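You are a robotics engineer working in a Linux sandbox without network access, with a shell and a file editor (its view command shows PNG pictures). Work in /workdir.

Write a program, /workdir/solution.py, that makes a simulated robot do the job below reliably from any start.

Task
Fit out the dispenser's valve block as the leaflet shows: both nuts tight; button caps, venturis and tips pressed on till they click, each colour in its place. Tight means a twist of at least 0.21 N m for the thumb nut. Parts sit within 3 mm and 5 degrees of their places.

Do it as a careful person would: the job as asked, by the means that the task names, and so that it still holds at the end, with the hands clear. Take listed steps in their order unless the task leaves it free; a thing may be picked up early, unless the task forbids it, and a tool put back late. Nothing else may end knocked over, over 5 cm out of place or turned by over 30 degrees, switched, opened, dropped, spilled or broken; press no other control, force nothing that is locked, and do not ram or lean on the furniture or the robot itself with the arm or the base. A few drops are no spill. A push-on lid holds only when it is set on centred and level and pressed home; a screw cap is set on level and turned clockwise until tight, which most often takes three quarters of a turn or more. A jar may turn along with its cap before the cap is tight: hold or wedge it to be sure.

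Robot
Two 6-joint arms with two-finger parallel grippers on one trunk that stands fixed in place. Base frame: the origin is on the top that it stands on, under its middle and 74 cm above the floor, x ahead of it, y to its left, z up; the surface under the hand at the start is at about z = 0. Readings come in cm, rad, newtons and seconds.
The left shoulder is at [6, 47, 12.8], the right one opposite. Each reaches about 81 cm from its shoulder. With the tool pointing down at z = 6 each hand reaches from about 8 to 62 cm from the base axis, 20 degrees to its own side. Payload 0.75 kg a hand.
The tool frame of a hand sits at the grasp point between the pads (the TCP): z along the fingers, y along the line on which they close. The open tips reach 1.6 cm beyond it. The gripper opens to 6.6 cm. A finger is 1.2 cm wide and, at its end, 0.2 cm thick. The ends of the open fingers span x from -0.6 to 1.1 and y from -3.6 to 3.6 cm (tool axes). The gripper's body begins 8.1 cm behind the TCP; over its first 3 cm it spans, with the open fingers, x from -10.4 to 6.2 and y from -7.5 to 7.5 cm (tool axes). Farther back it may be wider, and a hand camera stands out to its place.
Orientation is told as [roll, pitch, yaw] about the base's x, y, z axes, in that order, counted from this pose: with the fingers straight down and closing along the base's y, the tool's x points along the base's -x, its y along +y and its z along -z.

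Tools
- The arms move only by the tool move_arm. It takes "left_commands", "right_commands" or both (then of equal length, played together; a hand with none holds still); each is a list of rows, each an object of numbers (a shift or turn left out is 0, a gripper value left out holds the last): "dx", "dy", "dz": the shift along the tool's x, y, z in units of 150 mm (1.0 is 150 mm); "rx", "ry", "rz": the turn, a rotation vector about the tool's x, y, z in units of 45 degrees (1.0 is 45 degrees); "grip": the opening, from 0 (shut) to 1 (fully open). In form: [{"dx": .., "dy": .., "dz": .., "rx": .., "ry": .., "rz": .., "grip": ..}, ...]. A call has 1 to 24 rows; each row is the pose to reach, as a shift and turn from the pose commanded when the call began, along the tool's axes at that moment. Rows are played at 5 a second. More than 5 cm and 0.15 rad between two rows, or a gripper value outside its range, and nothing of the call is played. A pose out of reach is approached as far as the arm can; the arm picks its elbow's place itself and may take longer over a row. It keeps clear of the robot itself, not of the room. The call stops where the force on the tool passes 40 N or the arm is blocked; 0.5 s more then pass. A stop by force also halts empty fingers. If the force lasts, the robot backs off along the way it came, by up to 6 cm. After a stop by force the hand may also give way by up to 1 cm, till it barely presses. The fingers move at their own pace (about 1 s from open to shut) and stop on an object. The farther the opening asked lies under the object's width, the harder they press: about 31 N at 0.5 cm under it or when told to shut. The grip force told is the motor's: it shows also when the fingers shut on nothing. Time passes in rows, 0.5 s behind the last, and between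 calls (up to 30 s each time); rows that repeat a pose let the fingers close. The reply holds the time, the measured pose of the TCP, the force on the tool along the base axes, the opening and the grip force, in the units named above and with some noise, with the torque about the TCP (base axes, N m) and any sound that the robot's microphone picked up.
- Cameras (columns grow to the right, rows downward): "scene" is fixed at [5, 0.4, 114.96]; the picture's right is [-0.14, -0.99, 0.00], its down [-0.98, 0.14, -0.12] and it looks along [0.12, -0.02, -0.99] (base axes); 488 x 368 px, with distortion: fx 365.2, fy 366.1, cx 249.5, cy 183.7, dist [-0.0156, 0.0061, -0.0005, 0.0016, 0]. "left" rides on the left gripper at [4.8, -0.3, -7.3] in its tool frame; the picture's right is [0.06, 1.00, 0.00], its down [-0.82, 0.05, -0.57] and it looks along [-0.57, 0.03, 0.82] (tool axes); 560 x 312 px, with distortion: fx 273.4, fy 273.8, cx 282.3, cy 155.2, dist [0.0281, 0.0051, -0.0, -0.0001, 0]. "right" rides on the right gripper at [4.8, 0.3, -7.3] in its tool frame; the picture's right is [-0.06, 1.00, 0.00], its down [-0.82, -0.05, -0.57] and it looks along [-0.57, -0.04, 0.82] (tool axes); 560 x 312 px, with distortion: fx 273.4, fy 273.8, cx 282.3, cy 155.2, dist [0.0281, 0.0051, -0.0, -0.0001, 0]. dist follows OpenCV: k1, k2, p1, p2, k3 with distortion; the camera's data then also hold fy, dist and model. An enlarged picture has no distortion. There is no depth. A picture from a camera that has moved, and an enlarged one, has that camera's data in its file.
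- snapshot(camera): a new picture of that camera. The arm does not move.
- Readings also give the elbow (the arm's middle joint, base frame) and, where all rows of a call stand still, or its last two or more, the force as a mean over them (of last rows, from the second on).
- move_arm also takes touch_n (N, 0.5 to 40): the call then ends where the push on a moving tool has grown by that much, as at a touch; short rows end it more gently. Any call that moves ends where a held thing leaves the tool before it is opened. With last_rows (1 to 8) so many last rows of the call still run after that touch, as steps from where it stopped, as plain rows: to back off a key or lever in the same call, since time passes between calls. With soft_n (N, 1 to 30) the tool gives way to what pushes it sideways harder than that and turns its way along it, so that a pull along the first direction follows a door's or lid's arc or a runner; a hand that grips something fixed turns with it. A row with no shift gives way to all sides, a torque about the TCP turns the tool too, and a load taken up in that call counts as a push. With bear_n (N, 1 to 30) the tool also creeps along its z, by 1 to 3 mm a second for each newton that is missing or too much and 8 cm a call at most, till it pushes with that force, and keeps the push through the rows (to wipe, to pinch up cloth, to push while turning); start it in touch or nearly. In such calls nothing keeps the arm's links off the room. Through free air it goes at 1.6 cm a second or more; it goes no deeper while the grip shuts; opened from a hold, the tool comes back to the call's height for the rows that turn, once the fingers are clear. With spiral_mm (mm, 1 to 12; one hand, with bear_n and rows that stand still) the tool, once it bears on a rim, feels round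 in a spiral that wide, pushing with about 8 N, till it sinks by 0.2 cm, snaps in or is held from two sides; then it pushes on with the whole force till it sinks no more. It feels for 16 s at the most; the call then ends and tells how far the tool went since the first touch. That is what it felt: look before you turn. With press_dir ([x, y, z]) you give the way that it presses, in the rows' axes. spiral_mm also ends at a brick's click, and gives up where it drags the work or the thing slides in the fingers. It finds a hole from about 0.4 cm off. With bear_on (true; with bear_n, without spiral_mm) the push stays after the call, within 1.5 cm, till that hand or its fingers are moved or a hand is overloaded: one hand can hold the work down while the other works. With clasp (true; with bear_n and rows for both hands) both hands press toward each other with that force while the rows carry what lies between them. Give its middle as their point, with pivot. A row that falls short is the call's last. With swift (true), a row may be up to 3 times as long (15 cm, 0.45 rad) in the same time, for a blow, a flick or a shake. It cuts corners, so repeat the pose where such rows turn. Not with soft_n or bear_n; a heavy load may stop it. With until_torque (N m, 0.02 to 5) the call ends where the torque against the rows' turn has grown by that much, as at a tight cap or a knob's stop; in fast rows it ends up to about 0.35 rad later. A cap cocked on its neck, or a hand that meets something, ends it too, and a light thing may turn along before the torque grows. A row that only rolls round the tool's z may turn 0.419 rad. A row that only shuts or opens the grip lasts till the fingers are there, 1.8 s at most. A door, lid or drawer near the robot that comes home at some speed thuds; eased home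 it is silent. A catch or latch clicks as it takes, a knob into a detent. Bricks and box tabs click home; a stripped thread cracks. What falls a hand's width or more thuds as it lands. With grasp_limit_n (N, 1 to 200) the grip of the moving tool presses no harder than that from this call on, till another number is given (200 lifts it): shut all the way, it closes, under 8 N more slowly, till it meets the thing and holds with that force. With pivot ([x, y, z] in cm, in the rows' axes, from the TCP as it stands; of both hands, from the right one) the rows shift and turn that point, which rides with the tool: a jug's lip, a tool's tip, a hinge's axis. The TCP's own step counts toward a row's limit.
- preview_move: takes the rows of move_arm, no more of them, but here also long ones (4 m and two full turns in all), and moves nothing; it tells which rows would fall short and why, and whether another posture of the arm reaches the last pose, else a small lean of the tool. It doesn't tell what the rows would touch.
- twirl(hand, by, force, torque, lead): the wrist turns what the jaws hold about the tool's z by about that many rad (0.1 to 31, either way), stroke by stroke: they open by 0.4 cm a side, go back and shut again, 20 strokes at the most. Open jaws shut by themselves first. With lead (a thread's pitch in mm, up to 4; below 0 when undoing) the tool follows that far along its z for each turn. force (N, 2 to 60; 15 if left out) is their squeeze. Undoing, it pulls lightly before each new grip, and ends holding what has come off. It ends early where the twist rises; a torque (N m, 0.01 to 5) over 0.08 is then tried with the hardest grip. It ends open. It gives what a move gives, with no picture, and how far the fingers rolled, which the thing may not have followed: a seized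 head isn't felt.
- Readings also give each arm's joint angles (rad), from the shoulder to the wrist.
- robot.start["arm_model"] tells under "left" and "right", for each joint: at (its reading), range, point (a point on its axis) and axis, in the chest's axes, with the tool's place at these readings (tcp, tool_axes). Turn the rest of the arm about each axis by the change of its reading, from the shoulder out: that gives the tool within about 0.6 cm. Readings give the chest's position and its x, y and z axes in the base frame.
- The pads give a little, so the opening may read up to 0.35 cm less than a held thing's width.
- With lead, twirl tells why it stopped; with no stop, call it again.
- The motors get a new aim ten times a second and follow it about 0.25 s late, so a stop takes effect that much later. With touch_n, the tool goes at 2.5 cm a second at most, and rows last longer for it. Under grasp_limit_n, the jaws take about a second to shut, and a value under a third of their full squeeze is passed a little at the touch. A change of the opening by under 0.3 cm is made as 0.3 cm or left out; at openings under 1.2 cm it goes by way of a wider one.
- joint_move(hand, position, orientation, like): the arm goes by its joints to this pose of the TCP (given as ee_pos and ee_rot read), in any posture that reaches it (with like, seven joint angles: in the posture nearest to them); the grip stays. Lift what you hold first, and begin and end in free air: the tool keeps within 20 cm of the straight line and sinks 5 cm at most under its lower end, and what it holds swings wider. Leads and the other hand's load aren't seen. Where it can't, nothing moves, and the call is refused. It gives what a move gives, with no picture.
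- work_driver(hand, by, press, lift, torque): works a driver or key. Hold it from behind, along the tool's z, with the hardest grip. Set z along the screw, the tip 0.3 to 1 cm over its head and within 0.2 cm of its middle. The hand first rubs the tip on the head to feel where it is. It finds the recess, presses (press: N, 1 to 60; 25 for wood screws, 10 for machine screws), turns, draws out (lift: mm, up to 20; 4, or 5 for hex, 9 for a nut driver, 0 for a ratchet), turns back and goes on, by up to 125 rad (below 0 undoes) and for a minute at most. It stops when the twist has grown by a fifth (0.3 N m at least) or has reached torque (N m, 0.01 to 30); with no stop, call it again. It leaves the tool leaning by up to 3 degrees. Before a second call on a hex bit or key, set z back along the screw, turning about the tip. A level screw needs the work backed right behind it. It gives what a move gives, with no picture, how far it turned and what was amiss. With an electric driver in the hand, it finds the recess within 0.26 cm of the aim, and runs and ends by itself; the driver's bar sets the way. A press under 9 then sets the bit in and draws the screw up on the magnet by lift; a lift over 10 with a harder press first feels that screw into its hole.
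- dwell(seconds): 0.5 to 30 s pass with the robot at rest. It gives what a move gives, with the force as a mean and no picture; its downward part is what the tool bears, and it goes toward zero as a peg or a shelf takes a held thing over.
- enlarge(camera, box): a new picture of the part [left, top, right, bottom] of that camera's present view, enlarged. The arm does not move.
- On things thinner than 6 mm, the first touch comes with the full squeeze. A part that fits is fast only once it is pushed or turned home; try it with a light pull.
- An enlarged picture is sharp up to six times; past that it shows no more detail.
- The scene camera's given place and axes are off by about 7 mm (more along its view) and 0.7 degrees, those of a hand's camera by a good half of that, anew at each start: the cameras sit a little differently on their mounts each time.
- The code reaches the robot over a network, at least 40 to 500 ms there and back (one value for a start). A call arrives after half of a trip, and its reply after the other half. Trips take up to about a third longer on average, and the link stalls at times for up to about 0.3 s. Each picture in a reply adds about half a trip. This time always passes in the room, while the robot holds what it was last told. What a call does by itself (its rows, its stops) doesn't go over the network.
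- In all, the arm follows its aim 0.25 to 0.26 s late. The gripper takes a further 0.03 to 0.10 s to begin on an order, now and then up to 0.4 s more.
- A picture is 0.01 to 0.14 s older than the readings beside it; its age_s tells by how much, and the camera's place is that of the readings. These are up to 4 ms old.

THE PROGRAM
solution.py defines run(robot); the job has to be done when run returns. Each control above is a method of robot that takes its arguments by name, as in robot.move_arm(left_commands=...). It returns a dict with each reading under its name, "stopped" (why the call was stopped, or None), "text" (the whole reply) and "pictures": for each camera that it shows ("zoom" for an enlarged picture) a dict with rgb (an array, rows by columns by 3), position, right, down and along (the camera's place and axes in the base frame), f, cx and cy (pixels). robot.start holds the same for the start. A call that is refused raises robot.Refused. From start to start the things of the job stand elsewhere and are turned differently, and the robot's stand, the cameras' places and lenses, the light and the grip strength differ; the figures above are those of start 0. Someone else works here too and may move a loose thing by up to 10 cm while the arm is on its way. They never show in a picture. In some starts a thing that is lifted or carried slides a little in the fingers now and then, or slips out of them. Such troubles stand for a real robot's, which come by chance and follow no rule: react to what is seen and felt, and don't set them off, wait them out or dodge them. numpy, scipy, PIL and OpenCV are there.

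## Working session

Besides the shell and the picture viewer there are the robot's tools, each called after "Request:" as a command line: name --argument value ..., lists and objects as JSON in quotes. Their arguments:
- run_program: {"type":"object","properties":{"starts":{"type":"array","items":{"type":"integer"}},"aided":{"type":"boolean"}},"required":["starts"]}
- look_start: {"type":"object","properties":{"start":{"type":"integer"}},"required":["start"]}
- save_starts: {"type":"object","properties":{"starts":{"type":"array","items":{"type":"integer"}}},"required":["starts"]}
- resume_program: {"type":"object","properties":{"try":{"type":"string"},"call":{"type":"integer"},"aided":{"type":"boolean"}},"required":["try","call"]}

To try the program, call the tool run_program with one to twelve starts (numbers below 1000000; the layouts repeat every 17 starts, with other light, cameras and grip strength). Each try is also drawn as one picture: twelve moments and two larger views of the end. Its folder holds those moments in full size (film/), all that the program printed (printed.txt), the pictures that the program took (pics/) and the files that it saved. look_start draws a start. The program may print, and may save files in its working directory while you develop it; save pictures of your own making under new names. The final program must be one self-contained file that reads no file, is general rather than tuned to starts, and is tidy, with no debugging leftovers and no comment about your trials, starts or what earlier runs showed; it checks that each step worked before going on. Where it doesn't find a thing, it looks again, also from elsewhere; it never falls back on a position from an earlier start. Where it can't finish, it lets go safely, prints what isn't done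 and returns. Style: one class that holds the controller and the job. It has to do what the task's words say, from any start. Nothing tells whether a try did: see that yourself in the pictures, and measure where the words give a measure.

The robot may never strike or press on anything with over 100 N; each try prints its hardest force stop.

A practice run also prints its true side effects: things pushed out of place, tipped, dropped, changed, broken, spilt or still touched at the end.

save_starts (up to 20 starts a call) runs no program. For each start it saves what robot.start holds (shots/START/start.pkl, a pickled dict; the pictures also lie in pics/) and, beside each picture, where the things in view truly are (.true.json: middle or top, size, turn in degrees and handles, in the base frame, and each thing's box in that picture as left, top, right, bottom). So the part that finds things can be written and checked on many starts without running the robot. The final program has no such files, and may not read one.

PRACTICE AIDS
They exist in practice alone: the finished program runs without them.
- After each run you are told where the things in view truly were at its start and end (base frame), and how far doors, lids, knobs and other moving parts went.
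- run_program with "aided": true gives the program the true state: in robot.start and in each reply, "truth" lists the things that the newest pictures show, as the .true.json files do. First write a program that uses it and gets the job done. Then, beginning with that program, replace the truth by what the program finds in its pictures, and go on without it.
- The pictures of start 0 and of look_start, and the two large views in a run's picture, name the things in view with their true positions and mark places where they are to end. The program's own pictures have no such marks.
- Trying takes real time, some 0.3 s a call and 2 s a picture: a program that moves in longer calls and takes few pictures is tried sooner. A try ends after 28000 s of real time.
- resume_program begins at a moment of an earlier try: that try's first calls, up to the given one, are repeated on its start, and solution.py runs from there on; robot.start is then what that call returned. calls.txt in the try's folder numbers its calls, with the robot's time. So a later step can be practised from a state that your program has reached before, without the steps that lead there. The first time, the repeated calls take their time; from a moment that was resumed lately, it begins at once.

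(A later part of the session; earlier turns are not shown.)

```bash
cd /workdir && cat dev/parts/30_see.py
```

```text
    # ---------------------------------------------------------------- seeing

    def shoot(self, hand, box=(0, 0) + PICTURE):
        """An undistorted picture, with the readings that belong to it."""
        picture = self.call('enlarge', camera=hand, box=[float(v) for v in box])['pictures']['zoom']
        shot = SimpleNamespace(hand=hand, rgb=picture['rgb'], f=picture['f'], width=self.width(hand),
                               centre=np.array([picture['cx'], picture['cy']]),
                               reading=self.joints(hand) - self.offset[hand])
        return self.develop(shot)

    def zoom(self, hand, point, times=2.0):
        """An enlarged picture round a point."""
        camera = SimpleNamespace(camera=self.tool(hand) @ self.mount[hand], **self.lens[hand])
        half = np.array(PICTURE) / 2 / times
        centre = np.clip(project(camera, [point])[0], half, PICTURE - half)
        return self.shoot(hand, np.r_[centre - half, centre + half])

    def develop(self, shot):
        """Give a picture its true camera pose and mark the pixels that the fingers leave free."""
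        shot.tool = forward(shot.hand, shot.reading + self.offset[shot.hand])
        shot.camera = shot.tool @ self.mount[shot.hand]
        shot.tone = cv2.GaussianBlur(shot.rgb.astype(np.float32), (0, 0), 0.8)
        shot.free = self.past_fingers(shot)
        return shot

    @staticmethod
    def past_fingers(shot):
        mask = np.ones(PICTURE[::-1], np.uint8)
        for side in (1, -1):
            corners = apply(shot.tool, finger(shot.width, side, np.array([1.63, -4.0, -4.8])))
            hull = cv2.convexHull(project(shot, corners).round().astype(np.int32))
            cv2.fillPoly(mask, [hull], 0)
            cv2.polylines(mask, [hull], True, 0, int(shot.f / 60) + 3)
        return mask > 0

    @staticmethod
    def edges(shot, form, frame, others=(), spacing=5):
        """The edge points of a shape that the picture should show: places, pixels and normals."""
        eye = shot.camera[:3, 3]
        local_eye = apply(inverse(frame), [eye])[0]
        local, ways = outline(form, local_eye, spacing * norm(local_eye) / shot.f)
        points = apply(frame, local)
        pixels = project(shot, points)
        seen = ((pixels > 3) & (pixels < np.subtract(PICTURE, 4))).all(1)
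        seen &= apply(inverse(shot.camera), points)[:, 2] > 2
        seen[seen] = shot.free[pixels[seen, 1].astype(int), pixels[seen, 0].astype(int)]
        for body, place in [(form, frame), *others]:
            back = inverse(place)
            seen[seen] = ~hidden(body, apply(back, points[seen]), apply(back, [eye])[0])
        along = project(shot, points[seen] + 0.01 * ways[seen] @ frame[:3, :3].T) - pixels[seen]
        normals = along[:, ::-1] * (1, -1) / (norm(along)[:, None] + 1e-12)
        return points[seen], pixels[seen], normals

    @staticmethod
    def nearest_edge(shot, pixels, normals, scale):
        """How far along each normal the likeliest edge lies, and how clear it is (0 to 1)."""
        reach = int(2 * scale) + 2
        steps = np.arange(-reach - 1, reach + 2)
        strip = 0
        for aside in (-1.5, 0, 1.5):
            at = (pixels + aside * normals[:, ::-1] * (1, -1))[:, None] + normals[:, None] * steps[:, None]
            strip = strip + cv2.remap(shot.tone, at.astype(np.float32), None, cv2.INTER_LINEAR,
                                      borderMode=cv2.BORDER_REPLICATE) / 3
        slope = norm(strip[:, 2:] - strip[:, :-2]) / (strip.mean((1, 2))[:, None] + 20)
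        before, here, after, steps = slope[:, :-2], slope[:, 1:-1], slope[:, 2:], steps[2:-2]
        merit = ((here > before) & (here >= after)) * here / (here + 0.15)
        pick = np.arange(len(slope)), (merit * np.exp(-(steps / scale) ** 2 / 2.9)).argmax(1)
        before, here, after = before[pick], here[pick], after[pick]
        offset = steps[pick[1]] + (before - after) / np.minimum(2 * (before - 2 * here + after), -1e-6)
        found = merit[pick] > 0
        return np.where(found, offset, 0), found * here ** 2 / (here ** 2 + 0.04 ** 2)

    def fit(self, shots, form, frame, spread, axes=None, scales=(5, 3.5, 2.5, 1.7, 1.2, 1), others=()):
        """Move a shape till its edges lie on those of the pictures.  `spread` tells how far it may
        shift along and turn about `axes`; the score is the share of its edges that were found."""
        axes = pose(frame[:3, 3]) if axes is None else axes
        state, prior = np.zeros(6), np.diag(1 / np.square(spread))
        result = SimpleNamespace(frame=frame, score=0.0, count=0, information=prior)
        for scale in scales:
            rows = []
            for shot in shots:
                points, pixels, normals = self.edges(shot, form, result.frame, others)
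                if len(points):
                    seen = apply(inverse(shot.camera), points)
                    pull = np.c_[normals, -(normals * seen[:, :2]).sum(1) / seen[:, 2]]
                    pull = pull * shot.f / seen[:, 2:] @ shot.camera[:3, :3].T @ axes[:3, :3]
                    lever = apply(inverse(axes), points) - state[:3]
                    rows.append(np.c_[pull, np.cross(lever, pull),
                                      np.transpose(self.nearest_edge(shot, pixels, normals, scale))])
            if sum(map(len, rows)) < 12:
                return result
            slopes, offsets, clear = np.split(np.vstack(rows), [6, 7], axis=1)
            step = np.zeros(6)
            for _ in range(6):
                misses = offsets - slopes @ step[:, None]
                weighted = slopes * clear / (1 + (2 * misses / scale) ** 2) ** 2 / scale ** 2
                information = weighted.T @ slopes + prior
                step = np.linalg.solve(information, weighted.T @ offsets[:, 0] - prior @ state)
            state = twist(pose(state[:3] + step[:3], step[3:]) @ pose(turn=state[3:]))
            result = SimpleNamespace(frame=axes @ pose(state[:3], state[3:]) @ inverse(axes) @ frame,
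                                     score=np.mean(clear * (np.abs(misses) < scale)),
                                     count=len(slopes), information=information)
        return result

    @staticmethod
    def from_above(shot, image, corner, size, cell, height):
        """Lay a picture onto a level grid (rows along y, columns along x); unseen cells are 0."""
        grid = pose((*corner, height)) @ np.diag([cell, cell, 1, 1])
        lens = np.array([[shot.f, 0, shot.centre[0]], [0, shot.f, shot.centre[1]], [0, 0, 1]])
        warp = lens @ (inverse(shot.camera) @ grid)[:3, [0, 1, 3]]
        flat = cv2.warpPerspective(np.float32(image), warp, size,
                                   flags=cv2.INTER_LINEAR | cv2.WARP_INVERSE_MAP)
        columns, rows = np.meshgrid(np.arange(size[0]), np.arange(size[1]))
        flat[warp[2, 0] * columns + warp[2, 1] * rows + warp[2, 2] < 2] = 0
        return flat

    def search(self, shots, form, guess, level, span, turns=(0,), rises=(0,)):
        """Likely poses of a large shape, up to `span` from a guess, by the run of its edges."""
        cell, half = 0.15, 150
        slack = int(span / cell)
        corner, size = guess[:2, 3] - (half + slack) * cell, (2 * (half + slack),) * 2
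        field, views = 0, 0
        for shot in shots:
            tone = self.from_above(shot, np.log(shot.tone + 20), corner, size, cell, level)
            free = self.from_above(shot, shot.free, corner, size, cell, level)
            free = (cv2.erode(free, np.ones((5, 5))) > 0.99)[..., None]
            gx, gy = (cv2.Sobel(tone, cv2.CV_32F, *order) / 4 for order in ((1, 0), (0, 1)))
            xx, xy, yy = (cv2.transform(a * b, np.ones((1, 3))) for a, b in ((gx, gx), (gx, gy), (gy, gy)))
            field = field + np.dstack([xx - yy, 2 * xy]) * free / (xx + yy + 0.08 ** 2)[..., None]
            views = views + free
        field = cv2.GaussianBlur(np.float32(field / np.maximum(views, 1)), (0, 0), 1.5)
        eye, found = shots[0].camera[:3, 3] if len(shots) == 1 else guess[:3, 3] + (0, 0, 1000), []
        for turn, rise in itertools.product(turns, rises):
            frame = lifted(guess, rise) @ spin(2, turn)
            local_eye = apply(inverse(frame), [eye])[0]
            local, ways = outline(form, local_eye, 0.4)
            seen = ~hidden(form, local, local_eye)
            flat = [eye[:2] + (points - eye)[:, :2] * (level - eye[2]) / (points - eye)[:, 2:]
                    for points in (apply(frame, local[seen] + k * ways[seen]) for k in (0, 0.01))]
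            angle = 2 * np.arctan2(*(flat[1] - flat[0]).T[::-1])
            cells = np.clip(((flat[0] - guess[:2, 3]) / cell).round().astype(int) + half, 0, 2 * half - 1)
            pattern = np.zeros((2 * half, 2 * half, 2), np.float32)
            pattern[cells[:, 1], cells[:, 0]] = -np.c_[np.cos(angle), np.sin(angle)]
            match = cv2.matchTemplate(field, pattern, cv2.TM_CCORR)
            for _ in range(3):
                _, best, _, at = cv2.minMaxLoc(match)
                found.append((best, pose((*(np.array(at) - slack) * cell, 0)) @ frame))
                cv2.circle(match, at, int(2 / cell), 0, -1)
        return [frame for _, frame in sorted(found, key=lambda item: -item[0])]

    # ---------------------------------------------------------------- calibration

    def find_block(self, shot, guess, span, turns=(0,), rises=(0,), tries=2):
        """The block's pose as this picture alone gives it."""
        guesses = self.search([shot], BLOCK, guess, BLOCK_HEIGHT + 1, span, turns, rises)[:tries]
        fits = [self.fit([shot], BLOCK, frame, (3, 3, 3, 0.1, 0.1, 0.1), scales=(6, 4, 3, 2, 1.5, 1, 1))
                for frame in guesses]
        return max(fits, key=lambda found: (found.score - 0.5) * found.count)

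    def note(self, shot, found):
        """Keep a sighting of the block: its pose in the camera's frame and how sure that is."""
        lever = np.eye(6)
        lever[:3, 3:] = np.cross(np.eye(3), shot.camera[:3, 3] - found.frame[:3, 3]).T
        doubt = lever @ np.linalg.inv(found.information) @ lever.T * 2
        doubt += np.diag(np.square([0.03, 0.03, 0.03, 0.001, 0.001, 0.001]))
        self.sightings.append((shot.hand, shot.reading, inverse(found.frame) @ shot.camera,
                               np.linalg.inv(np.linalg.cholesky(doubt))))

    def calibrate(self):
        """Joint offsets, camera mounts and the block's pose that explain all sightings best."""
        def unpack(x):
            return (pose((x[0], x[1], x[2]), (0, 0, x[3])), dict(zip(SIDE, x[4:16].reshape(2, 6))),
                    {hand: self.given[hand] @ pose(*part)
                     for hand, part in zip(SIDE, x[16:].reshape(2, 2, 3))})

        def misses(x):
            block, offset, mount = unpack(x)
            out = [(x - usual) / spread]
            for hand in {sighting[0] for sighting in self.sightings}:
                readings, seen, whiten = map(np.array, zip(*[
                    sighting[1:] for sighting in self.sightings if sighting[0] == hand]))
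                seen, meant = block @ seen, forward(hand, readings + offset[hand]) @ mount[hand]
                miss = np.c_[(meant - seen)[:, :3, 3], twist(meant @ inverse(seen))[:, 3:]]
                miss = np.einsum('nij,nj->ni', whiten, miss)
                out.append((miss / (1 + (norm(miss)[:, None] / 6) ** 2) ** 0.25).ravel())
            return np.concatenate(out)

        usual = np.r_[self.block[:2, 3], BLOCK_HEIGHT, twist(self.block)[5], np.zeros(24)]
        spread = np.r_[50, 50, 0.1, 1, [0.012, 0.012, 0.012, 0.04, 0.04, 0.04] * 2,
                       [0.4, 0.4, 0.4, 0.007, 0.007, 0.007] * 2]
        self.block, self.offset, self.mount = unpack(least_squares(misses, usual, x_scale=spread).x)

    def sight_block(self, hand, view, guess, *search, least=0.65):
        """Look for the block from a tool pose, and learn from what shows."""
        if view is None or not self.travel(hand, view.tool, exact=True):
            return None
        shot = self.shoot(hand)
        found = self.find_block(shot, guess, *search)
        return (shot, found) if found.score > least and found.count > 200 else None

    def locate_block(self):
        """Look over the middle of the table till the block shows."""
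        for hand, place in (('right', (26, 0)), ('right', (18, -6)), ('left', (24, 8)),
                            ('right', (34, -10)), ('left', (34, 12))):
            self.make_way(hand)
            view = self.vantage(hand, np.array([*place, 4.0]), 32, lengthwise=(0, 1, 0))
            seen = self.sight_block(hand, view, pose((*place, BLOCK_HEIGHT)), 18,
                                    np.arange(-0.42, 0.43, 0.06), (-1.2, 0, 1.2), 8)
            if seen:
                self.block = pose((*seen[1].frame[:2, 3], BLOCK_HEIGHT), (0, 0, twist(seen[1].frame)[5]))
                return True
        return False

    def learn(self, hand):
        """Look at the block from many sides, to learn where it is and how this arm truly stands."""
        side, count = SIDE[hand], 0
        self.make_way(hand)
        views = ((0, 31, 0, None), (0, 33, 0.2, 0), (4, 22, 0.25, -0.4), (6, 19, 0.3, -1), (6, 17, 0.4, -2),
                 (2, 18, 0.7, -1.4), (-4, 19, 0.6, -1.3), (8, 17, 0.7, -0.3), (9, 17, 0.4, 0.7),
                 (9, 18, 0.3, 2.0), (10, 17, 0.5, 3.1), (9, 15, 0.05, 0.5))
        for along, distance, slant, bearing in views:
            if count and distance > 30:
                continue
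            point = apply(self.block, [(-2, along * side, 1)])[0]
            view = self.vantage(hand, point, distance, slant, bearing and bearing * side,
                                None if count else self.block[:3, 1])
            search = (((9, (-0.06, 0, 0.06), (-1.2, 0, 1.2), 8), (3, (-0.05, 0, 0.05), (-0.7, 0.7), 3), (2,))
                      [min(count, 1) + (count > 4)])
            seen = self.sight_block(hand, view, self.block, *search)
            if seen:
                self.note(*seen)
                self.calibrate()
                self.balance(self.develop(seen[0]))
                count += 1
        return count >= 6

    def sweep(self, hand, cells, distance, slant):
        """Pictures from above that between them show these points of the table."""
        shots, left = [], np.ones(len(cells), bool)
        near = norm(cells[:, None] - cells[None]) < distance / 2.9
        while left.any():
            self.make_way(hand)
            way = norm(cells - self.tool(hand)[:3, 3])
            best = np.argmax(np.where(left, (near & left).sum(1) - 0.25 * way, -np.inf))
            view = self.vantage(hand, cells[near[best] & left].mean(0), distance, slant)
            left[best] = False
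            if view and self.travel(hand, view.tool, True, OPEN):
                shots.append(self.shoot(hand))
                left &= ~self.shows(shots[-1], cells)
            else:
                left &= ~near[best]
        return shots

    def shows(self, shot, points):
        """Which of these points lie well inside a picture, seen steeply and past the block."""
        eye = shot.camera[:3, 3]
        inside = cv2.erode(shot.free.astype(np.uint8), np.ones((31, 31)), borderValue=0)
        column, row = cell_of(project(shot, points))
        steep = norm((points - eye)[:, :2]) < 1.0 * eye[2]
        local = apply(inverse(self.block), np.vstack([points, eye]))
        return (inside[row, column] > 0) & steep & ~hidden(BLOCK, local[:-1], local[-1])

    def make_way(self, hand):
        """Take the other arm to its own side."""
        other = OTHER[hand]
        if norm(self.tool(other)[:3, 3] - PARK[other][:3, 3]) > 3:
            self.travel(other, PARK[other])
```

```bash
cd /workdir && cat dev/parts/40_find.py dev/parts/45_close.py
```

```text
    # ---------------------------------------------------------------- finding the parts

    def balance(self, shot):
        """Take the block's top as grey, for this camera's colours."""
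        spots = [(x, y, 0) for x in (-8, -5.3, -1.6, 4.4) for y in (-13, -6.6, 0, 6.6, 13)]
        column, row = cell_of(project(shot, apply(self.block, spots)))
        samples = shot.tone[row, column]
        self.greys[shot.hand] += list(samples[shot.free[row, column] & (samples.max(1) < 245)])

    @staticmethod
    def covered(shot, solids):
        """The pixels that these obstacles take up."""
        groups = []
        for body in solids:
            points = np.maximum(surface(body), (-np.inf, -np.inf, 0))
            groups.append(project(shot, points[apply(inverse(shot.camera), points)[:, 2] > 1]))
        return fill(np.zeros(PICTURE[::-1], np.uint8), groups) > 0

    def sort_pixels(self, shot):
        """Mark the pixels that look onto the table or a board, and those of each colour."""
        grey = np.median([sample / sample.mean() for sample in self.greys[shot.hand]], 0)
        hue, saturation, value = cv2.split(cv2.cvtColor(np.float32(shot.tone / grey), cv2.COLOR_RGB2HSV))
        boards = [crate(frame, BOARD_BODY) for frame in self.boards]
        wood = self.covered(shot, [solid(lifted(body.frame, body.half[2]), body.half * (1, 1, 0))
                                   for body in boards])
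        shot.open = shot.free & ~self.covered(shot, self.scenery() + bodies(self.those('loose', 'plate')))
        table = shot.open & ~self.covered(shot, boards)
        ratio = np.ones_like(shot.tone)
        for region in (table, shot.open & wood):
            if region.sum() > 50:
                usual = np.median(shot.tone[region], 0) + 1
                like = np.float32(region & (np.abs(np.log((shot.tone + 1) / usual)).max(2) < 0.35))
                window = (int(6 * shot.f / shot.camera[2, 3]),) * 2
                ground = ((cv2.blur(shot.tone * like[..., None], window) + 0.05 * usual)
                          / (cv2.blur(like, window)[..., None] + 0.05))
                ratio[region] = (shot.tone / ground)[region]
        warmth = np.clip(ratio[..., 0] / (ratio[..., 2] + 1e-3), 1, 1.3)
        shot.plain = table | shot.open & wood
        shot.masks, scale = {}, shot.f / shot.camera[2, 3]
        near_wood = cv2.dilate(np.uint8(self.covered(shot, boards)), disc(0.35 * scale)) > 0
        for colour, (centre, spread, least, most) in HUES.items():
            off = np.abs((hue - centre + 180) % 360 - 180)
            core = (off < spread) & (saturation > least) & (saturation <= most) & (value * saturation > 12)
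            rim = (off < spread + 5) & (saturation > (0.4 if colour == 'blue' else 0.6 * least))
            rim &= ~(near_wood & (np.abs(hue - 32) < 14)) & (value * saturation > 10)
            core = cv2.morphologyEx(np.uint8(core), cv2.MORPH_OPEN, disc(0.12 * scale))
            shot.masks[colour] = (core | cv2.dilate(core, disc(0.5 * scale)) & rim) > 0
        shot.masks['rings'] = (np.abs((hue + 180) % 360 - 183) < 16) & (saturation > 0.2)
        shot.masks['pale'] = (ratio.max(2) > 1.2) & (saturation < 0.24) & (ratio.min(2) > 0.9)
        shot.masks['black'] = (np.where(wood, ratio[..., 0], ratio[..., 2] / warmth ** 1.5) < 0.5) & (
            value * saturation < 0.3 * value + 5)

    def evidence(self, shot, colour):
        """1 where a part of this colour shows, -1 where none does, 0 where none could."""
        if not hasattr(shot, 'masks'):
            self.sort_pixels(shot)
            shot.evidence = {}
        if colour not in shot.evidence:
            scale = shot.f / shot.camera[2, 3]
            mask = np.uint8(shot.masks[colour] & (shot.open if colour in HUES else shot.plain))
            mask = cv2.morphologyEx(mask, cv2.MORPH_OPEN, disc(0.08 * scale))
            if colour == 'black':
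                mask |= cv2.dilate(mask, disc(1.1 * scale)) & shot.masks['rings'] & shot.plain
            mask = cv2.morphologyEx(mask, cv2.MORPH_CLOSE, disc(0.2 * scale))
            for contour in cv2.findContours(mask, cv2.RETR_LIST, cv2.CHAIN_APPROX_SIMPLE)[0]:
                if cv2.contourArea(contour) < 9 * scale ** 2:
                    cv2.fillPoly(mask, [contour], 1)
            shot.evidence[colour] = np.float32(np.where(mask, 1, -1.0 * shot.plain))
        return shot.evidence[colour]

    def match(self, shot, part, frame, reach):
        """Slide a part's silhouette over the evidence by up to `reach` pixels.  Gives its pose, how
        well the picture agrees with it (up to 1), and the share of it that could show."""
        groups = hulls(shot, FACES[part.kind], frame)
        size = np.ptp(groups.reshape(-1, 2), axis=0)
        if size.max() > 600:
            return frame, 0.0, 0.0
        border = 0.12 * size.min() + 2
        low = np.floor(groups.min((0, 1)) - border - 1).astype(int)
        width, height = (size + 2 * border + 4).astype(int)
        inside = fill(np.zeros((height, width), np.uint8), groups - low)
        around = cv2.dilate(inside, disc(border)) - inside
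        move = np.float32([[1, 0, reach - low[0]], [0, 1, reach - low[1]]])
        patch = cv2.warpAffine(self.evidence(shot, part.colour), move, (width + 2 * reach, height + 2 * reach))
        gain = cv2.matchTemplate(patch, np.float32(inside) - 0.3 * np.float32(around), cv2.TM_CCORR)
        column, row = cv2.minMaxLoc(gain)[3]
        patch = patch[row:row + height, column:column + width]
        hit, miss = ((patch == sign)[inside > 0].sum() for sign in (1, -1))
        spill, shown = (patch == 1)[around > 0].sum(), (hit + miss) / (inside.sum() + 1)
        centre = middle(part.kind, frame)
        pixel = project(shot, [centre])[0] + (column - reach, row - reach)
        frame = pose(on_level(shot, pixel, centre[2]) - centre) @ frame
        return frame, hit / (hit + miss + spill + 1) * self.marked(shot, part.kind, frame), shown

    @staticmethod
    def marked(shot, kind, frame):
        """1 if a venturi's red rings or a nut's brass bush show where they should, down to 0.5."""
        if kind not in MARKS:
            return 1.0
        points = np.vstack([circle(*ring) for ring in MARKS[kind]])
        points = points[~hidden(FORMS[kind], points, apply(inverse(frame), [shot.camera[:3, 3]])[0])]
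        column, row = cell_of(project(shot, apply(frame, points)))
        red, _, blue = shot.tone[row, column][shot.free[row, column]].T
        return 0.5 + min(np.mean(red > 1.3 * blue + 8), 0.5) if len(red) > 3 else 0.75

    def levels(self, place, doubt=0.7):
        """The heights of what may lie under a place."""
        gap = gaps(np.r_[place[:2], -0.5], [crate(frame, np.multiply(BOARD_BODY, (1, 1, 0)) + [[0, 0, -9], [0, 0, 9]])
                                            for frame in self.boards])
        return [0.0] * bool(gap > -doubt) + [BOARD_BODY[1][2]] * bool(gap < doubt)

    def explain(self, shot, part, pixel, reach):
        """The resting poses in which a part might explain a blob, each with its merit."""
        found = []
        for level in (0.0, BOARD_BODY[1][2]):
            place = on_level(shot, pixel, level + 1) - (0, 0, 1)
            if level in self.levels(place, 1.2):
                for tilt, likelihood in zip((0, np.pi / 2, np.pi), STANCES[part.kind]):
                    for heading in np.arange(24 if tilt == np.pi / 2 else likelihood > 0) * np.pi / 12:
                        frame = resting(part.kind, place, tilt, heading)
                        frame, agreement, shown = self.match(shot, part, frame, reach)
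                        found.append((agreement * likelihood * shown ** 0.3, frame))
        return found

    def spot(self, shot, near=None, within=5.0):
        """The loose parts that a picture shows, if asked only those near a place."""
        found = []
        for colour in ('pale', 'black', *HUES):
            _, _, stats, centres = cv2.connectedComponentsWithStats(np.uint8(self.evidence(shot, colour) > 0))
            for (*_, width, height, area), pixel in zip(stats[1:], centres[1:]):
                place = on_level(shot, pixel, 1.0)
                ray = place - shot.camera[:3, 3]
                scale = shot.f / (ray @ shot.camera[:3, 2])
                if (not 1.0 < area / scale ** 2 < 45 or norm(ray[:2]) > -1.6 * ray[2] or not self.on_bench(place)
                        or near is not None and norm((place - near)[:2]) > within):
                    continue
                reach = int(max(0.6 * scale, (max(width, height) - 4 * scale) / 2))
                parts = [new_part(kind, colour) for kind in COLOURS if colour in COLOURS[kind]]
                for part in parts:
                    part.merit, part.frame = max(self.explain(shot, part, pixel, reach),
                                                 key=lambda item: item[0], default=(0, None))
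                found.append(max(parts, key=lambda part: part.merit))
        return [part for part in found if part.merit > 0.55]

    def on_bench(self, place):
        x, y, _ = apply(inverse(self.block), [place])[0]
        return place[0] > -4 and x < BENCH[0] and abs(y) < BENCH[1]

    def gather(self, shots):
        """The loose parts that these pictures agree on, the surest first."""
        found = [part for shot in shots for part in self.spot(shot)]
        for part in found:
            votes = np.array([self.match(shot, part, part.frame, 3)[1:] for shot in shots
                              if norm((shot.camera - part.frame)[:2, 3]) < 1.6 * shot.camera[2, 3]] + [(0, 0)])
            part.merit = (votes[:, 0] @ votes[:, 1] ** 2 + 0.1 * part.merit) / (votes[:, 1] @ votes[:, 1] + 0.2)
            part.merit *= STANCES[part.kind][1 - round(part.frame[2, 2])]
        kept = []
        for part in sorted(found, key=lambda part: -part.merit):
            if part.merit > 0.45 and gaps(centre_of(part), bodies(kept)) > 0.6 * RADIUS[part.kind]:
                kept.append(part)
        return kept

    def find_large(self, shots, form, guess, level):
        """The pose of a board, the plate or the leaflet, looked for round a guess."""
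        shots = [shot for shot in shots if self.shows(shot, apply(guess, np.outer((-12, 0, 12), (0, 1, 0)))).any()]
        guesses = self.search(shots, form, guess, level, 12, np.arange(-0.4, 0.41, 0.04))[:4] if shots else []
        fits = [self.fit(shots, form, frame, (2, 2, 0.05, 0.003, 0.003, 0.1), scales=(5, 3.5, 2.5, 2))
                for frame in guesses]
        best = max(fits, key=lambda found: found.score, default=None)
        return best.frame if best and best.score > 0.7 and best.count > 80 else None

    def find_fixtures(self, shots):
        """Look in these pictures for whichever of the boards, the leaflet and the plate is not known."""
        def beside(*place):
            return self.block @ pose(np.subtract(place, (0, 0, BLOCK_HEIGHT)))

        for side in SIDE.values():
            guess = beside(5.6, 32.4 * side, 0)
            if all(norm(frame[:3, 3] - guess[:3, 3]) > 20 for frame in self.boards):
                frame = self.find_large(shots, BOARD, guess, BOARD_BODY[1][2])
                self.boards += [] if frame is None else [frame]
        if self.leaflet is None:
            self.leaflet = self.find_large(shots, LEAFLET, beside(23, 0, 0), 0)
        for level in (REST_HEIGHT, 0):
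            if not self.those('loose', 'plate') + self.those('seated', 'plate'):
                frame = self.find_large(shots, PLATE, beside(13.5, 0, level), level + LENGTH['plate'])
                self.parts += [] if frame is None else [new_part('plate', 'slate', frame, 1.0)]
                self.rests = frame if self.rests is None and level else self.rests

    def table_cells(self, hand):
        """Points all over this arm's half of the bench."""
        cells = np.array([(x, y * SIDE[hand], 1.0) for x in np.arange(0, 67, 3) for y in np.arange(0, 62, 3)])
        easel = crate(self.block, ((24, -20, -5), (60, 20, 0)))
        return cells[(gaps(cells, self.scenery() + [easel]) > 0.5) & [self.on_bench(cell) for cell in cells]]

    def survey(self, distance=32, slant=0.1, place=(0, 0), radius=np.inf):
        """Look over the bench, or the part of it round a place, for all that stands and lies there."""
        shots = []
        for hand in sorted(SIDE, key=lambda hand: -abs(self.tool(hand)[1, 3] - PARK[hand][1, 3])):
            cells = self.table_cells(hand)
            shots += self.sweep(hand, cells[norm(cells[:, :2] - place[:2]) < radius], distance, slant)
        self.find_fixtures(shots)
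        self.revise(shots)

    # ---------------------------------------------------------------- looking closely

    def occluders(self, without=None):
        """The shapes that may hide something, each with its pose."""
        parts = [part for part in self.those('seated') + self.those('loose') if part is not without]
        return ([(BLOCK, self.block)] + [(BOARD, frame) for frame in self.boards]
                + [(FORMS[part.kind], part.frame) for part in parts])

    def close_ups(self, hand, part, frame):
        """A whole picture and, of a small part, an enlarged one."""
        shots = [self.shoot(hand)]
        return shots if part.kind == 'plate' else shots + [self.zoom(hand, middle(part.kind, frame), 1.7)]

    def settle(self, shots, part, frame):
        """Refine the pose of a part that rests on something."""
        return self.fit(shots, FORMS[part.kind], frame, (0.5, 0.5, 0.06, 0.01, 0.01, 0.2),
                        pose(middle(part.kind, frame)), (8, 6, 4, 3, 2, 1.5), self.occluders(part))

    @staticmethod
    def wrong_way_round(shot, frame):
        """Whether the end of a cap that faces the camera belies its pose: only one end has a bore."""
        eye = apply(inverse(frame), [shot.camera[:3, 3]])[0]
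        end = LENGTH['cap'] * (eye[2] > 0)
        if abs(eye[2] - end) < 0.35 * norm(eye - (0, 0, end)):
            return False
        tones = [np.median(shot.tone[tuple(cell_of(project(shot, apply(frame, circle(r, end))))[::-1])].max(1))
                 for r in (0.22, 0.7)]
        return (tones[0] < 0.8 * tones[1]) == (end > 0)

    def identify(self, shots, part):
        """Refine the pose of a loose part, whichever way round it is; False if it doesn't show there."""
        turns = [0.0, 0.13, -0.13] if lies(part.frame) else [0.0, 0.26, -0.26] if part.kind == 'nut' else [0.0]
        if lies(part.frame) or part.kind == 'plate':
            turns += [turn + np.pi for turn in turns]
        about = pose(centre_of(part))
        fits = [self.settle(shots, part, about @ spin(2, turn) @ inverse(about) @ part.frame) for turn in turns]
        found = max(fits, key=lambda found: found.score * self.marked(shots[0], part.kind, found.frame))
        if found.score < 0.55:
            return False
        part.frame = found.frame
        if part.kind == 'cap' and self.wrong_way_round(shots[-1], part.frame):
            turned = part.frame @ pose((0, 0, LENGTH['cap']), (np.pi, 0, 0))
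            part.frame = self.settle(shots, part, turned).frame
        return True

    def revise(self, shots):
        """Bring what is known of the small loose parts into line with new pictures."""
        for part in self.those('loose'):
            votes = [self.match(shot, part, part.frame, int(0.5 * shot.f / shot.camera[2, 3]))[1:]
                     for shot in shots if part.kind != 'plate' and self.shows(shot, [centre_of(part)])[0]]
            part.agreement = max((agreement for agreement, shown in votes if shown > 0.7), default=np.inf)
            if part.agreement < 0.35:
                part.state = 'gone'
        for new in self.gather(shots):
            rivals = [part for part in self.those('loose')
                      if gaps(centre_of(new), bodies([part])) < 0.6 * RADIUS[new.kind]]
            if (any(self.shows(shot, [centre_of(new)])[0] for shot in shots)
                    and all(getattr(part, 'agreement', np.inf) < new.merit - 0.05 for part in rivals)):
                for part in rivals:
                    part.state, new.doubts = 'gone', part.doubts
                self.parts.append(new)

    def viewpoint(self, part):
        """The hand and the vantage for a close look at a part; a lying cap is seen from one end."""
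        point, axis = centre_of(part), part.frame[:3, 2]
        if part.kind == 'plate':
            views = [(0.1, None, part.frame[:3, 0])]
        elif part.kind == 'cap' and lies(part.frame):
            views = [(0.8, np.arctan2(way[1], way[0])) for way in (axis, -axis)]
        else:
            views = [(0.25,)]
        options = []
        for hand, farther in itertools.product(sorted(SIDE, key=lambda hand: norm(point - SHOULDER[hand])), (0, 4, 9)):
            if all(cost > 1 for cost, _, _ in options):
                found = [self.vantage(hand, point, (27 if part.kind == 'plate' else 14) + farther, *view)
                         for view in views]
                options += [(view.cost + 0.1 * farther, hand, view.tool) for view in found if view]
        return min(options, key=lambda option: option[0], default=(0, None, None))[1:]

    def examine(self, part):
        """Look at a loose part and its neighbours from near by.  What doesn't show is doubted, and
        where the part has gone from its place the bench round it is searched."""
        point, (hand, tool) = centre_of(part), self.viewpoint(part)
        part.doubts += 1
        if hand:
            self.make_way(hand)
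            self.travel(hand, tool, True, OPEN)
            shots = self.close_ups(hand, part, part.frame)
            self.revise(shots[:1])
            for near in self.those('loose'):
                away = norm((centre_of(near) - point)[:2])
                if near.kind == part.kind and away < 1.5:
                    near.examined = self.identify(shots, near)
                    near.doubts = 0 if near.examined else part.doubts
                elif near.kind != 'plate' and away < 9 and self.shows(shots[0], [centre_of(near)])[0]:
                    if not near.examined and not self.identify(shots[:1], near) and near.merit < 0.7:
                        near.state = 'gone'
            if part.doubts:
                self.failed[hand].append(tool)
        for near in self.those('loose'):
            near.state = 'gone' if near.doubts > 1 + (near.merit > 0.7) else 'loose'
        if part.state == 'gone' and self.lacking(part.kind, part.colour):
            self.survey(place=point, radius=13)

    def lacking(self, kind, colour):
        """Whether fewer such parts are known for sure than the job needs."""
        known = [part for part in self.parts if part.state != 'gone' and part.merit > 0.6
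                 and (part.kind, part.colour) == (kind, colour)]
        return len(known) < COLOURS[kind].count(colour)

    def look_in_hand(self, hand):
        """See how the held part sits between the fingers; the pictures, or None if it doesn't show."""
        part = self.held[hand]
        shots = self.close_ups(hand, part, self.tool(hand) @ part.in_hand)
        tool, best = shots[0].tool, None
        pads = tool @ pose((PAD_X, 0, HOLDS[part.kind][1]))
        spread = (0.3, 0.1, 0.3, 0.02, 0.15, 0.3 if part.kind == 'nut' else 0.02)
        for turn in (0, 0.25, -0.25, 0.5, -0.5):
            frame = pads @ spin(1, turn) @ inverse(pads) @ tool @ part.in_hand
            found = self.fit(shots, FORMS[part.kind], frame, spread, pads, (12, 8, 6, 4, 3, 2, 1.5))
            best = found if best is None or found.score > best.score + 0.03 else best
            if best.score > 0.78:
                break
        if best.score < 0.45:
            return None
        part.in_hand = inverse(tool) @ best.frame
        return shots

    def block_here(self, shot):
        """The block's pose as this picture shows it."""
        part = self.held[shot.hand]
        others = self.occluders()[1:] + ([(FORMS[part.kind], shot.tool @ part.in_hand)] if part else [])
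        found = self.fit([shot], BLOCK, self.block, (0.2, 0.2, 0.1, 0.004, 0.004, 0.004), pose(shot.tool[:3, 3]),
                         (6, 4, 3, 2, 1.5, 1), others)
        return found.frame if found.score > 0.45 else self.block
```

```bash
cd /workdir && cat dev/parts/50_plan.py dev/parts/60_hands.py dev/parts/70_job.py dev/parts/90_tail.py
```

```text
    # ---------------------------------------------------------------- planning

    def seat(self, kind, index):
        """The pose of a part when it is in its place."""
        if kind == 'plate':
            return self.block @ pose((STUDS[0][0], 0, STUD[1][1]))
        if kind == 'nut':
            return self.block @ pose((*STUDS[index], STUD[1][1] + PLATE_BODY[1][2]))
        if kind == 'cap':
            return self.block @ pose((0, COLUMNS[index], STEM[3][1]))
        x, _, _, top = SOCKETS[kind]
        return self.block @ pose((x, COLUMNS[index], top - ENTRY[kind]))

    def ease(self, hand, part, frames, holds, spans, solids, slack):
        """For each pose of a part and each grip: the cost and the best tool pose, of all turns about
        the part's axis.  The fingers stand `slack` wider than the part."""
        turns = np.radians(np.arange(0, 1 if part.kind == 'plate' else 360, 15))
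        tools = np.array(frames)[:, None, None] @ spin(2, turns) @ holds[:, None]
        lean, skew = np.arccos(np.clip(-tools[..., 2, 2], -1, 1)), np.abs(tools[..., 2, 1])
        cost = np.where((lean < 0.93) & (skew < 0.4), lean ** 2 + 4 * skew ** 2, np.inf)
        able = np.isfinite(cost)
        cost[able] += sum(self.strain(hand, lifted(tools[able], rise), spans[0] + slack) for rise in (0, 1.5))
        cost += (np.abs(holds[:, 2, 1]) > 0.5)[:, None] + 0.3 * np.abs(np.sin(4 * turns)) * (part.kind == 'nut')
        for span in np.unique(spans):
            able = np.isfinite(cost) & (spans == span)[:, None]
            width = min(span + slack, OPEN)
            cost[able] += np.where(self.room(tools[able], width, solids, most=0.2) > 0.06, 0, np.inf)
            able &= np.isfinite(cost)
            cost[able] += 8 * (0.7 - self.room(lifted(tools[able], 0.6), width, solids, most=0.7)) ** 2
        turning = np.abs(backward(hand, tools[np.isfinite(cost)]) - self.joints(hand))
        cost[np.isfinite(cost)] += 0.05 * turning.max(1, initial=0)
        best = cost.argmin(2)[..., None]
        return np.take_along_axis(cost, best, 2)[..., 0], np.take_along_axis(tools, best[..., None, None], 2)[:, :, 0]

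    def free_places(self, solids, towards):
        """A few places on the table with much room round them, on the way to a point."""
        cells = np.array([(x, y, 0.6) for x in np.arange(12, 54, 2) for y in np.arange(-36, 37, 2)])
        merit = gaps(cells, solids, 7.0) - 0.04 * norm(cells - towards)
        places = []
        while len(places) < 5 and merit.max() > 1.5:
            places.append(cells[merit.argmax()] * (1, 1, 0))
            merit[norm(cells - places[-1]) < 10] = 0
        return places

    def ways_to_take(self, hand, part, holds, spans, solids):
        """For each grip: the cost of taking the part so, the tool pose, and the fingers' opening."""
        (wide, wide_tools), (narrow, narrow_tools) = (
            self.ease(hand, part, [part.frame], holds, spans, solids, slack) for slack in SLACKS)
        tight = narrow[0] + 0.5 < wide[0]
        return (np.where(tight, narrow[0] + 0.5, wide[0]), np.where(tight[:, None, None], narrow_tools[0], wide_tools[0]),
                np.minimum(spans + np.where(tight, *SLACKS[::-1]), OPEN))

    def stops(self, part, solids, towards):
        """Poses in which a part may be put down on its way."""
        if part.kind == 'plate':
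            return [self.rests] if self.rests is not None else [part.frame]
        ways = [(0, 0)] + [(np.pi / 2, k * np.pi / 4) for k in range(8) if part.frame[2, 2] < 0.7]
        return [resting(part.kind, place, *way) for place in self.free_places(solids, towards) for way in ways]

    def plan(self, part, seating=True):
        """The next move of a part: to a seat, or to a place on the table from which that is easier."""
        holds, spans = grips(part.kind)
        solids, places = self.obstacles(part), self.open_places(part.kind, part.colour)
        if part.state == 'held':
            holds, spans = np.concatenate([[inverse(part.in_hand)], holds]), np.r_[part.span, spans]
            start = {hand: (np.where(np.arange(len(holds)) == 0, 0, np.inf), holds, spans)
                     for hand in SIDE if self.held[hand] is part}
        else:
            start = {hand: self.ways_to_take(hand, part, holds, spans, solids) for hand in SIDE}
        slope = np.arccos(-holds[:, 2, 2].clip(-1, 1))
        fitting = np.where(slope < (0.08 if part.kind == 'nut' else 0.72), 0.5 * slope ** 2, np.inf)
        seats = [self.seat(part.kind, place) for place in places]
        ends = {hand: self.ease(hand, part, seats, holds, spans, solids, SLACKS[1]) for hand in SIDE}
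        end = {hand: (ends[hand][0] + fitting).min(0) for hand in SIDE}

        def cheapest(hand, costs, frames, tools, places):
            costs = costs + start[hand][0]
            row, k = np.unravel_index(costs.argmin(), costs.shape)
            return SimpleNamespace(hand=hand, cost=costs[row, k], span=spans[k], take=start[hand][1][k],
                                   opening=start[hand][2][k], goal=frames[row], put=tools[row, k],
                                   place=places[row] if places else None)

        moves = [cheapest(hand, ends[hand][0] + fitting, seats, ends[hand][1], places) for hand in start if seating]
        ideal = min(end[hand].min() for hand in SIDE)
        if all(move.cost >= ideal + DETOUR + 0.7 for move in moves) and not (
                part.kind == 'plate' and part.state == 'loose'):
            frames = self.stops(part, solids, np.mean(seats, 0)[:3, 3])
            stops = {hand: self.ease(hand, part, frames, holds, spans, solids, SLACKS[0]) for hand in SIDE}
            onward = np.full(len(frames), 30.0)
            for _ in range(3):
                after = {hand: np.minimum(end[hand], DETOUR + (stops[hand][0] + onward[:, None]).min(0))
                         for hand in SIDE}
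                onward = np.minimum.reduce([onward] + [(stops[hand][0] + after[hand]).min(1) for hand in SIDE])
            moves += [cheapest(hand, DETOUR + stops[hand][0] + onward[:, None], frames, stops[hand][1], None)
                      for hand in start]
        return min((move for move in moves if np.isfinite(move.cost)), key=lambda move: move.cost, default=None)

    def open_places(self, kind, colour=None):
        return [place for place, wanted in enumerate(COLOURS[kind])
                if (kind, place) not in self.done and colour in (None, wanted)]

    def within_reach(self, part, solids):
        """Whether either hand could take a part that lay among these obstacles."""
        return any(np.isfinite(self.ease(hand, part, [part.frame], *grips(part.kind), solids, SLACKS[1])[0]).any()
                   for hand in SIDE)

    # ---------------------------------------------------------------- handling

    def holding(self, hand):
        """Whether the fingers still stand as far apart as the held part is wide."""
        return self.held[hand] is not None and abs(self.width(hand) - self.held[hand].span + 0.12) < 0.4

    def take(self, part, move):
        """Pick a part up, unless it has gone from where it was seen."""
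        hand, tool, part.examined = move.hand, move.take, False
        self.make_way(hand)
        if not self.travel(hand, lifted(tool, 2.5), True, move.opening):
            return
        seen = self.settle(self.close_ups(hand, part, part.frame), part, part.frame)
        if seen.count > 20 and (seen.score < 0.45 or norm(middle(part.kind, seen.frame) - centre_of(part)) > 0.6):
            self.failed[hand].append(move.take)
            return
        if seen.score > 0.65:
            tool, part.frame = seen.frame @ inverse(part.frame) @ tool, seen.frame
        if self.glide(hand, tool):
            self.nudge(hand, tool, [(0, 0, 1)], 0.1)
            if self.miss(hand, tool, [(0, 0, 1)]) < 0.25:
                self.grip(hand, 0)
                part.state, part.span, self.held[hand] = 'held', move.span, part
                part.in_hand = inverse(self.tool(hand)) @ part.frame
        if not self.holding(hand):
            part.state, self.held[hand] = 'loose', None
            self.failed[hand].append(move.take)
            self.grip(hand, move.opening)
        self.glide(hand, lifted(tool, 2.5), 0.6, False)

    def let_go(self, hand, opening, state):
        """Take the push off the held part, open the fingers and lift them clear."""
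        part, self.held[hand] = self.held[hand], None
        self.follow(hand, [self.joints(hand)], False)
        part.state, part.frame = state, self.tool(hand) @ part.in_hand
        self.grip(hand, opening)
        self.glide(hand, lifted(self.tool(hand), 4.0 if part.kind == 'venturi' else 3.0), 0.5)

    @staticmethod
    def aligned(part, tool, goal):
        """The tool pose next to this one that puts the held part on its goal."""
        if part.kind == 'plate':
            return goal @ inverse(part.in_hand)
        now = tool @ part.in_hand
        turn = Rotation.align_vectors([goal[:3, 2]], [now[:3, 2]])[0].as_rotvec()
        return pose(goal[:3, 3], turn) @ pose(-now[:3, 3]) @ tool

    def still_fits(self, part, move):
        """Whether the part lies in the fingers near enough to how the move was planned."""
        change = twist(inverse(move.put) @ self.aligned(part, move.put, move.goal))
        return norm(change[:3]) < 0.6 and norm(change[3:]) < (0.05 if part.kind == 'nut' else 0.1)

    def put_down(self, part, move):
        """Set the held part on the table, and look whether it stays so."""
        hand = move.hand
        if not self.travel(hand, lifted(move.put, 1.0), True):
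            return
        if self.look_in_hand(hand) and not self.still_fits(part, move):
            return
        tool = self.aligned(part, move.put, move.goal)
        if self.glide(hand, lifted(tool, -0.15), 0.1) and self.holding(hand):
            self.let_go(hand, part.span + SLACKS[0], 'loose')
            rested = tool @ part.in_hand if part.kind == 'nut' else move.goal
            part.frame = pose((centre_of(part) - middle(part.kind, rested)) * (1, 1, 0)) @ rested
            seen = self.settle(self.close_ups(hand, part, part.frame), part, part.frame)
            part.examined, part.setbacks = seen.score > 0.65, 0
            part.frame = seen.frame if part.examined else part.frame

    def line_up(self, part, move, shift):
        """Bring the held part just over its seat; gives the tool pose that would seat it."""
        hand, above, tool = move.hand, ENTRY[part.kind] + 0.3, None
        for _ in range(3):
            shots = self.holding(hand) and self.look_in_hand(hand)
            if not shots or not self.still_fits(part, move):
                return None
            goal = pose(shift) @ self.block_here(shots[0]) @ inverse(self.block) @ move.goal
            tool = self.aligned(part, move.put, goal)
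            points = apply(part.in_hand, [(0, y, 0) for _, y in STUDS] if part.kind == 'plate' else [(0, 0, 0)])
            if self.miss(hand, lifted(tool, above), points) < 0.085:
                break
            self.glide(hand, lifted(tool, above))
            self.nudge(hand, lifted(tool, above), points, 0.07)
        return tool

    def height(self, hand, tool):
        """How far the held part is above where this tool pose would have it."""
        return ((self.tool(hand) - tool) @ self.held[hand].in_hand)[2, 3]

    def push(self, hand, tool, force):
        """Press the held part down with about this force, by aiming the soft joints beyond a tool pose."""
        joints = backward(hand, tool)
        point = (tool @ self.held[hand].in_hand)[:3, 3]
        command = self.at_rest(hand, joints) + 1.4 * GIVE * torques(hand, joints, point, (0, 0, -force))
        return self.play(hand, [command] * 3)

    def enter(self, part, hand, tool):
        """Lower the held part into its seat and press it home; False if it doesn't go."""
        snaps, entry = self.snaps, ENTRY[part.kind]
        rest = THREAD if part.kind == 'nut' else 0.0
        tool = lifted(tool, rest)
        if not self.glide(hand, lifted(tool, max(entry - rest - 1.0, 0)), 0.15):
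            return False
        if entry - rest > 1.2 and (self.height(hand, tool) > entry - 0.3 or not self.glide(hand, tool, 0.15)):
            self.push(hand, lifted(tool, entry - 1.0), 5)
            if self.height(hand, tool) > entry - 0.3 or not self.glide(hand, tool, 0.15):
                return False
        if part.kind not in SNAPPING:
            return self.push(hand, tool, 4) and self.height(hand, tool) < 0.4
        for force in (6, 10, 14, 18, 22, 26):
            if self.snaps > snaps:
                break
            if not self.push(hand, tool, force) or force > 8 and self.height(hand, tool) > entry - 0.15:
                break
        return self.snaps > snaps

    def insert(self, part, move):
        """Fit the held part in its place; if it won't go in, it is lifted off again."""
        hand, above = move.hand, ENTRY[part.kind] + 0.6
        if not self.travel(hand, lifted(move.put, above), True):
            return
        shift = 0.1 * circle(1, 0, 3)[part.setbacks % 3] * (part.setbacks > 1)
        tool = self.line_up(part, move, shift)
        if tool is not None and self.enter(part, hand, tool) and (self.holding(hand) or part.kind in SNAPPING):
            if part.kind == 'nut':
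                self.screw_down(hand, move.goal)
            else:
                self.let_go(hand, part.span + SLACKS[part.kind != 'plate'], 'seated')
            self.confirm(part, move)
        else:
            part.setbacks += 1
            if tool is not None:
                self.glide(hand, lifted(tool, above), 0.3)

    def on_seat(self, hand, part, seat):
        """The pose in which a part shows on or over its seat."""
        shots = self.close_ups(hand, part, seat)
        seat = self.block_here(shots[0]) @ inverse(self.block) @ seat
        spread = (0.1, 0.1, 0.5, 0.03, 0.03, 0.3 if part.kind == 'nut' else 0.01)
        fits = [self.fit(shots, FORMS[part.kind], lifted(seat, rise) @ spin(2, turn), spread,
                         others=self.occluders(part))
                for rise in (0, 0.6) for turn in ((0, 0.26, -0.26) if part.kind == 'nut' else (0,))]
        found = max(fits, key=lambda found: found.score)
        found.rise = apply(inverse(seat) @ found.frame, skin(part.kind) * (1, 1, 0))[:, 2].max()
        return found

    def confirm(self, part, move):
        """Look whether a part that was let go sits in its place."""
        found = self.on_seat(move.hand, part, move.goal)
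        if part.state == 'seated' and (found.score > 0.45 and found.rise < 0.45 or part.kind in SNAPPING):
            part.frame = move.goal
            self.done.add((part.kind, move.place))
        else:
            part.state, part.frame, part.examined = 'loose', found.frame, found.score > 0.6

    def screw_down(self, hand, seat):
        """Turn the nut that sits on its stud till it is tight, and lift the open hand off it."""
        part, tight = self.held[hand], False
        for _ in range(3):
            stopped = self.call('twirl', hand=hand, by=25.2, force=15, torque=TIGHT, lead=PITCH)['stopped']
            tight = 'torque asked for' in (stopped or '')
            if stopped:
                break
        self.lose_aim(hand)
        self.let_go(hand, part.span + SLACKS[0], 'seated' if tight else 'loose')

    # ---------------------------------------------------------------- the job

    def carry(self, part, move):
        """Bring the part that was just taken to its goal, planning anew when it slides or won't go in."""
        hand = move.hand
        for _ in range(8):
            if not self.holding(hand) or move is None:
                break
            (self.put_down if move.place is None else self.insert)(part, move)
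            if self.holding(hand):
                move = self.plan(part, move.place is not None and part.setbacks < 4)
        if self.holding(hand):
            self.set_aside(hand)
        elif self.held[hand]:
            part.state, self.held[hand] = 'gone', None
            self.survey(place=self.tool(hand)[:3, 3], radius=15)

    def set_aside(self, hand):
        """Lower whatever the hand holds onto a free place, just as it lies in the fingers."""
        part, tool = self.held[hand], self.tool(hand)
        for place in self.free_places(self.obstacles(), tool[:3, 3]):
            points = apply(tool, np.vstack([self.carried(hand), hand_points(self.width(hand))[0]]))
            down = pose(np.r_[(place - tool[:3, 3])[:2], -points[:, 2].min()]) @ tool
            if np.isfinite(self.strain(hand, down)) and self.travel(hand, lifted(down, 2)):
                self.glide(hand, down, 0.15)
                break
        self.let_go(hand, part.span + SLACKS[0], 'loose')

    def move_on(self, part, seating=True):
        """Look at a part closely or, if that is done, move it once; False if there is no way to."""
        if not part.examined:
            self.examine(part)
            return True
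        move = self.plan(part, seating)
        if move:
            self.take(part, move)
            self.carry(part, move)
        return move is not None

    def shift_away(self, part):
        """Move a part that is in the way, or will be hard to get at, to a free place."""
        place = centre_of(part)
        for _ in range(6):
            if part.state != 'loose' or norm(centre_of(part) - place) > 3 or not self.move_on(part, False):
                break
        return part.state != 'loose' or norm(centre_of(part) - place) > 3

    def make_room(self, part):
        """Move away a loose neighbour that keeps the fingers from a part."""
        others = [other for other in self.those('loose') if other is not part and other.kind != 'plate'
                  and gaps(centre_of(other), bodies([part]), 9.0) < 8 and self.open_places(other.kind, other.colour)]
        return any(self.shift_away(other) for other in sorted(
            others, key=lambda other: norm(centre_of(other) - centre_of(part))))

    def clear_ahead(self, kind):
        """Move away the parts of later steps that the parts of this step would shut in."""
        fitted = bodies(new_part(kind, None, self.seat(kind, place)) for place in self.open_places(kind))
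        for part in self.those('loose'):
            if (part.kind != kind and part.state == 'loose' and self.open_places(part.kind, part.colour)
                    and gaps(centre_of(part), fitted, 15.0) < 14):
                fixed = self.scenery() + [crate(frame, BOARD_BODY) for frame in self.boards]
                if self.within_reach(part, fixed) and not self.within_reach(part, fixed + fitted):
                    self.shift_away(part)

    def fit_out(self, kind):
        """Do one step of the leaflet; False if it couldn't be finished."""
        searches, stuck = [(32, 0.1), (24, 0.4), (19, 0.15)], []
        self.clear_ahead(kind)
        for _ in range(16 * len(COLOURS[kind]) + 12):
            if not self.open_places(kind):
                return True
            parts = [part for part in self.those('loose', kind) if self.open_places(kind, part.colour)
                     and not any(part is other for other in stuck)]
            if parts:
                part = max(parts, key=lambda part: part.merit + part.examined)
                stuck += [] if self.move_on(part) else [part]
            elif any(self.make_room(part) for part in stuck if part.state == 'loose'):
                stuck = []
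            elif searches:
                self.survey(*searches.pop(0))
                stuck = []
            else:
                break
        return not self.open_places(kind)

    def work(self):
        """Find the block, learn the arms, find the parts, and fit them in the leaflet's order."""
        try:
            if self.locate_block() and self.learn('right') and self.learn('left'):
                self.survey()
                all(self.fit_out(kind) for kind in COLOURS)
        except self.robot.Refused as refusal:
            print('The robot refused a move:', refusal)
        for hand in SIDE:
            with contextlib.suppress(self.robot.Refused):
                if self.held[hand]:
                    self.set_aside(hand)
                self.make_way(OTHER[hand])
        left = [f'{len(self.open_places(kind))} x {kind}' for kind in COLOURS if self.open_places(kind)]
        print('Not fitted: ' + ', '.join(left) if left else 'The valve block is fitted out.')

def run(robot):
    Fitter(robot).work()
```

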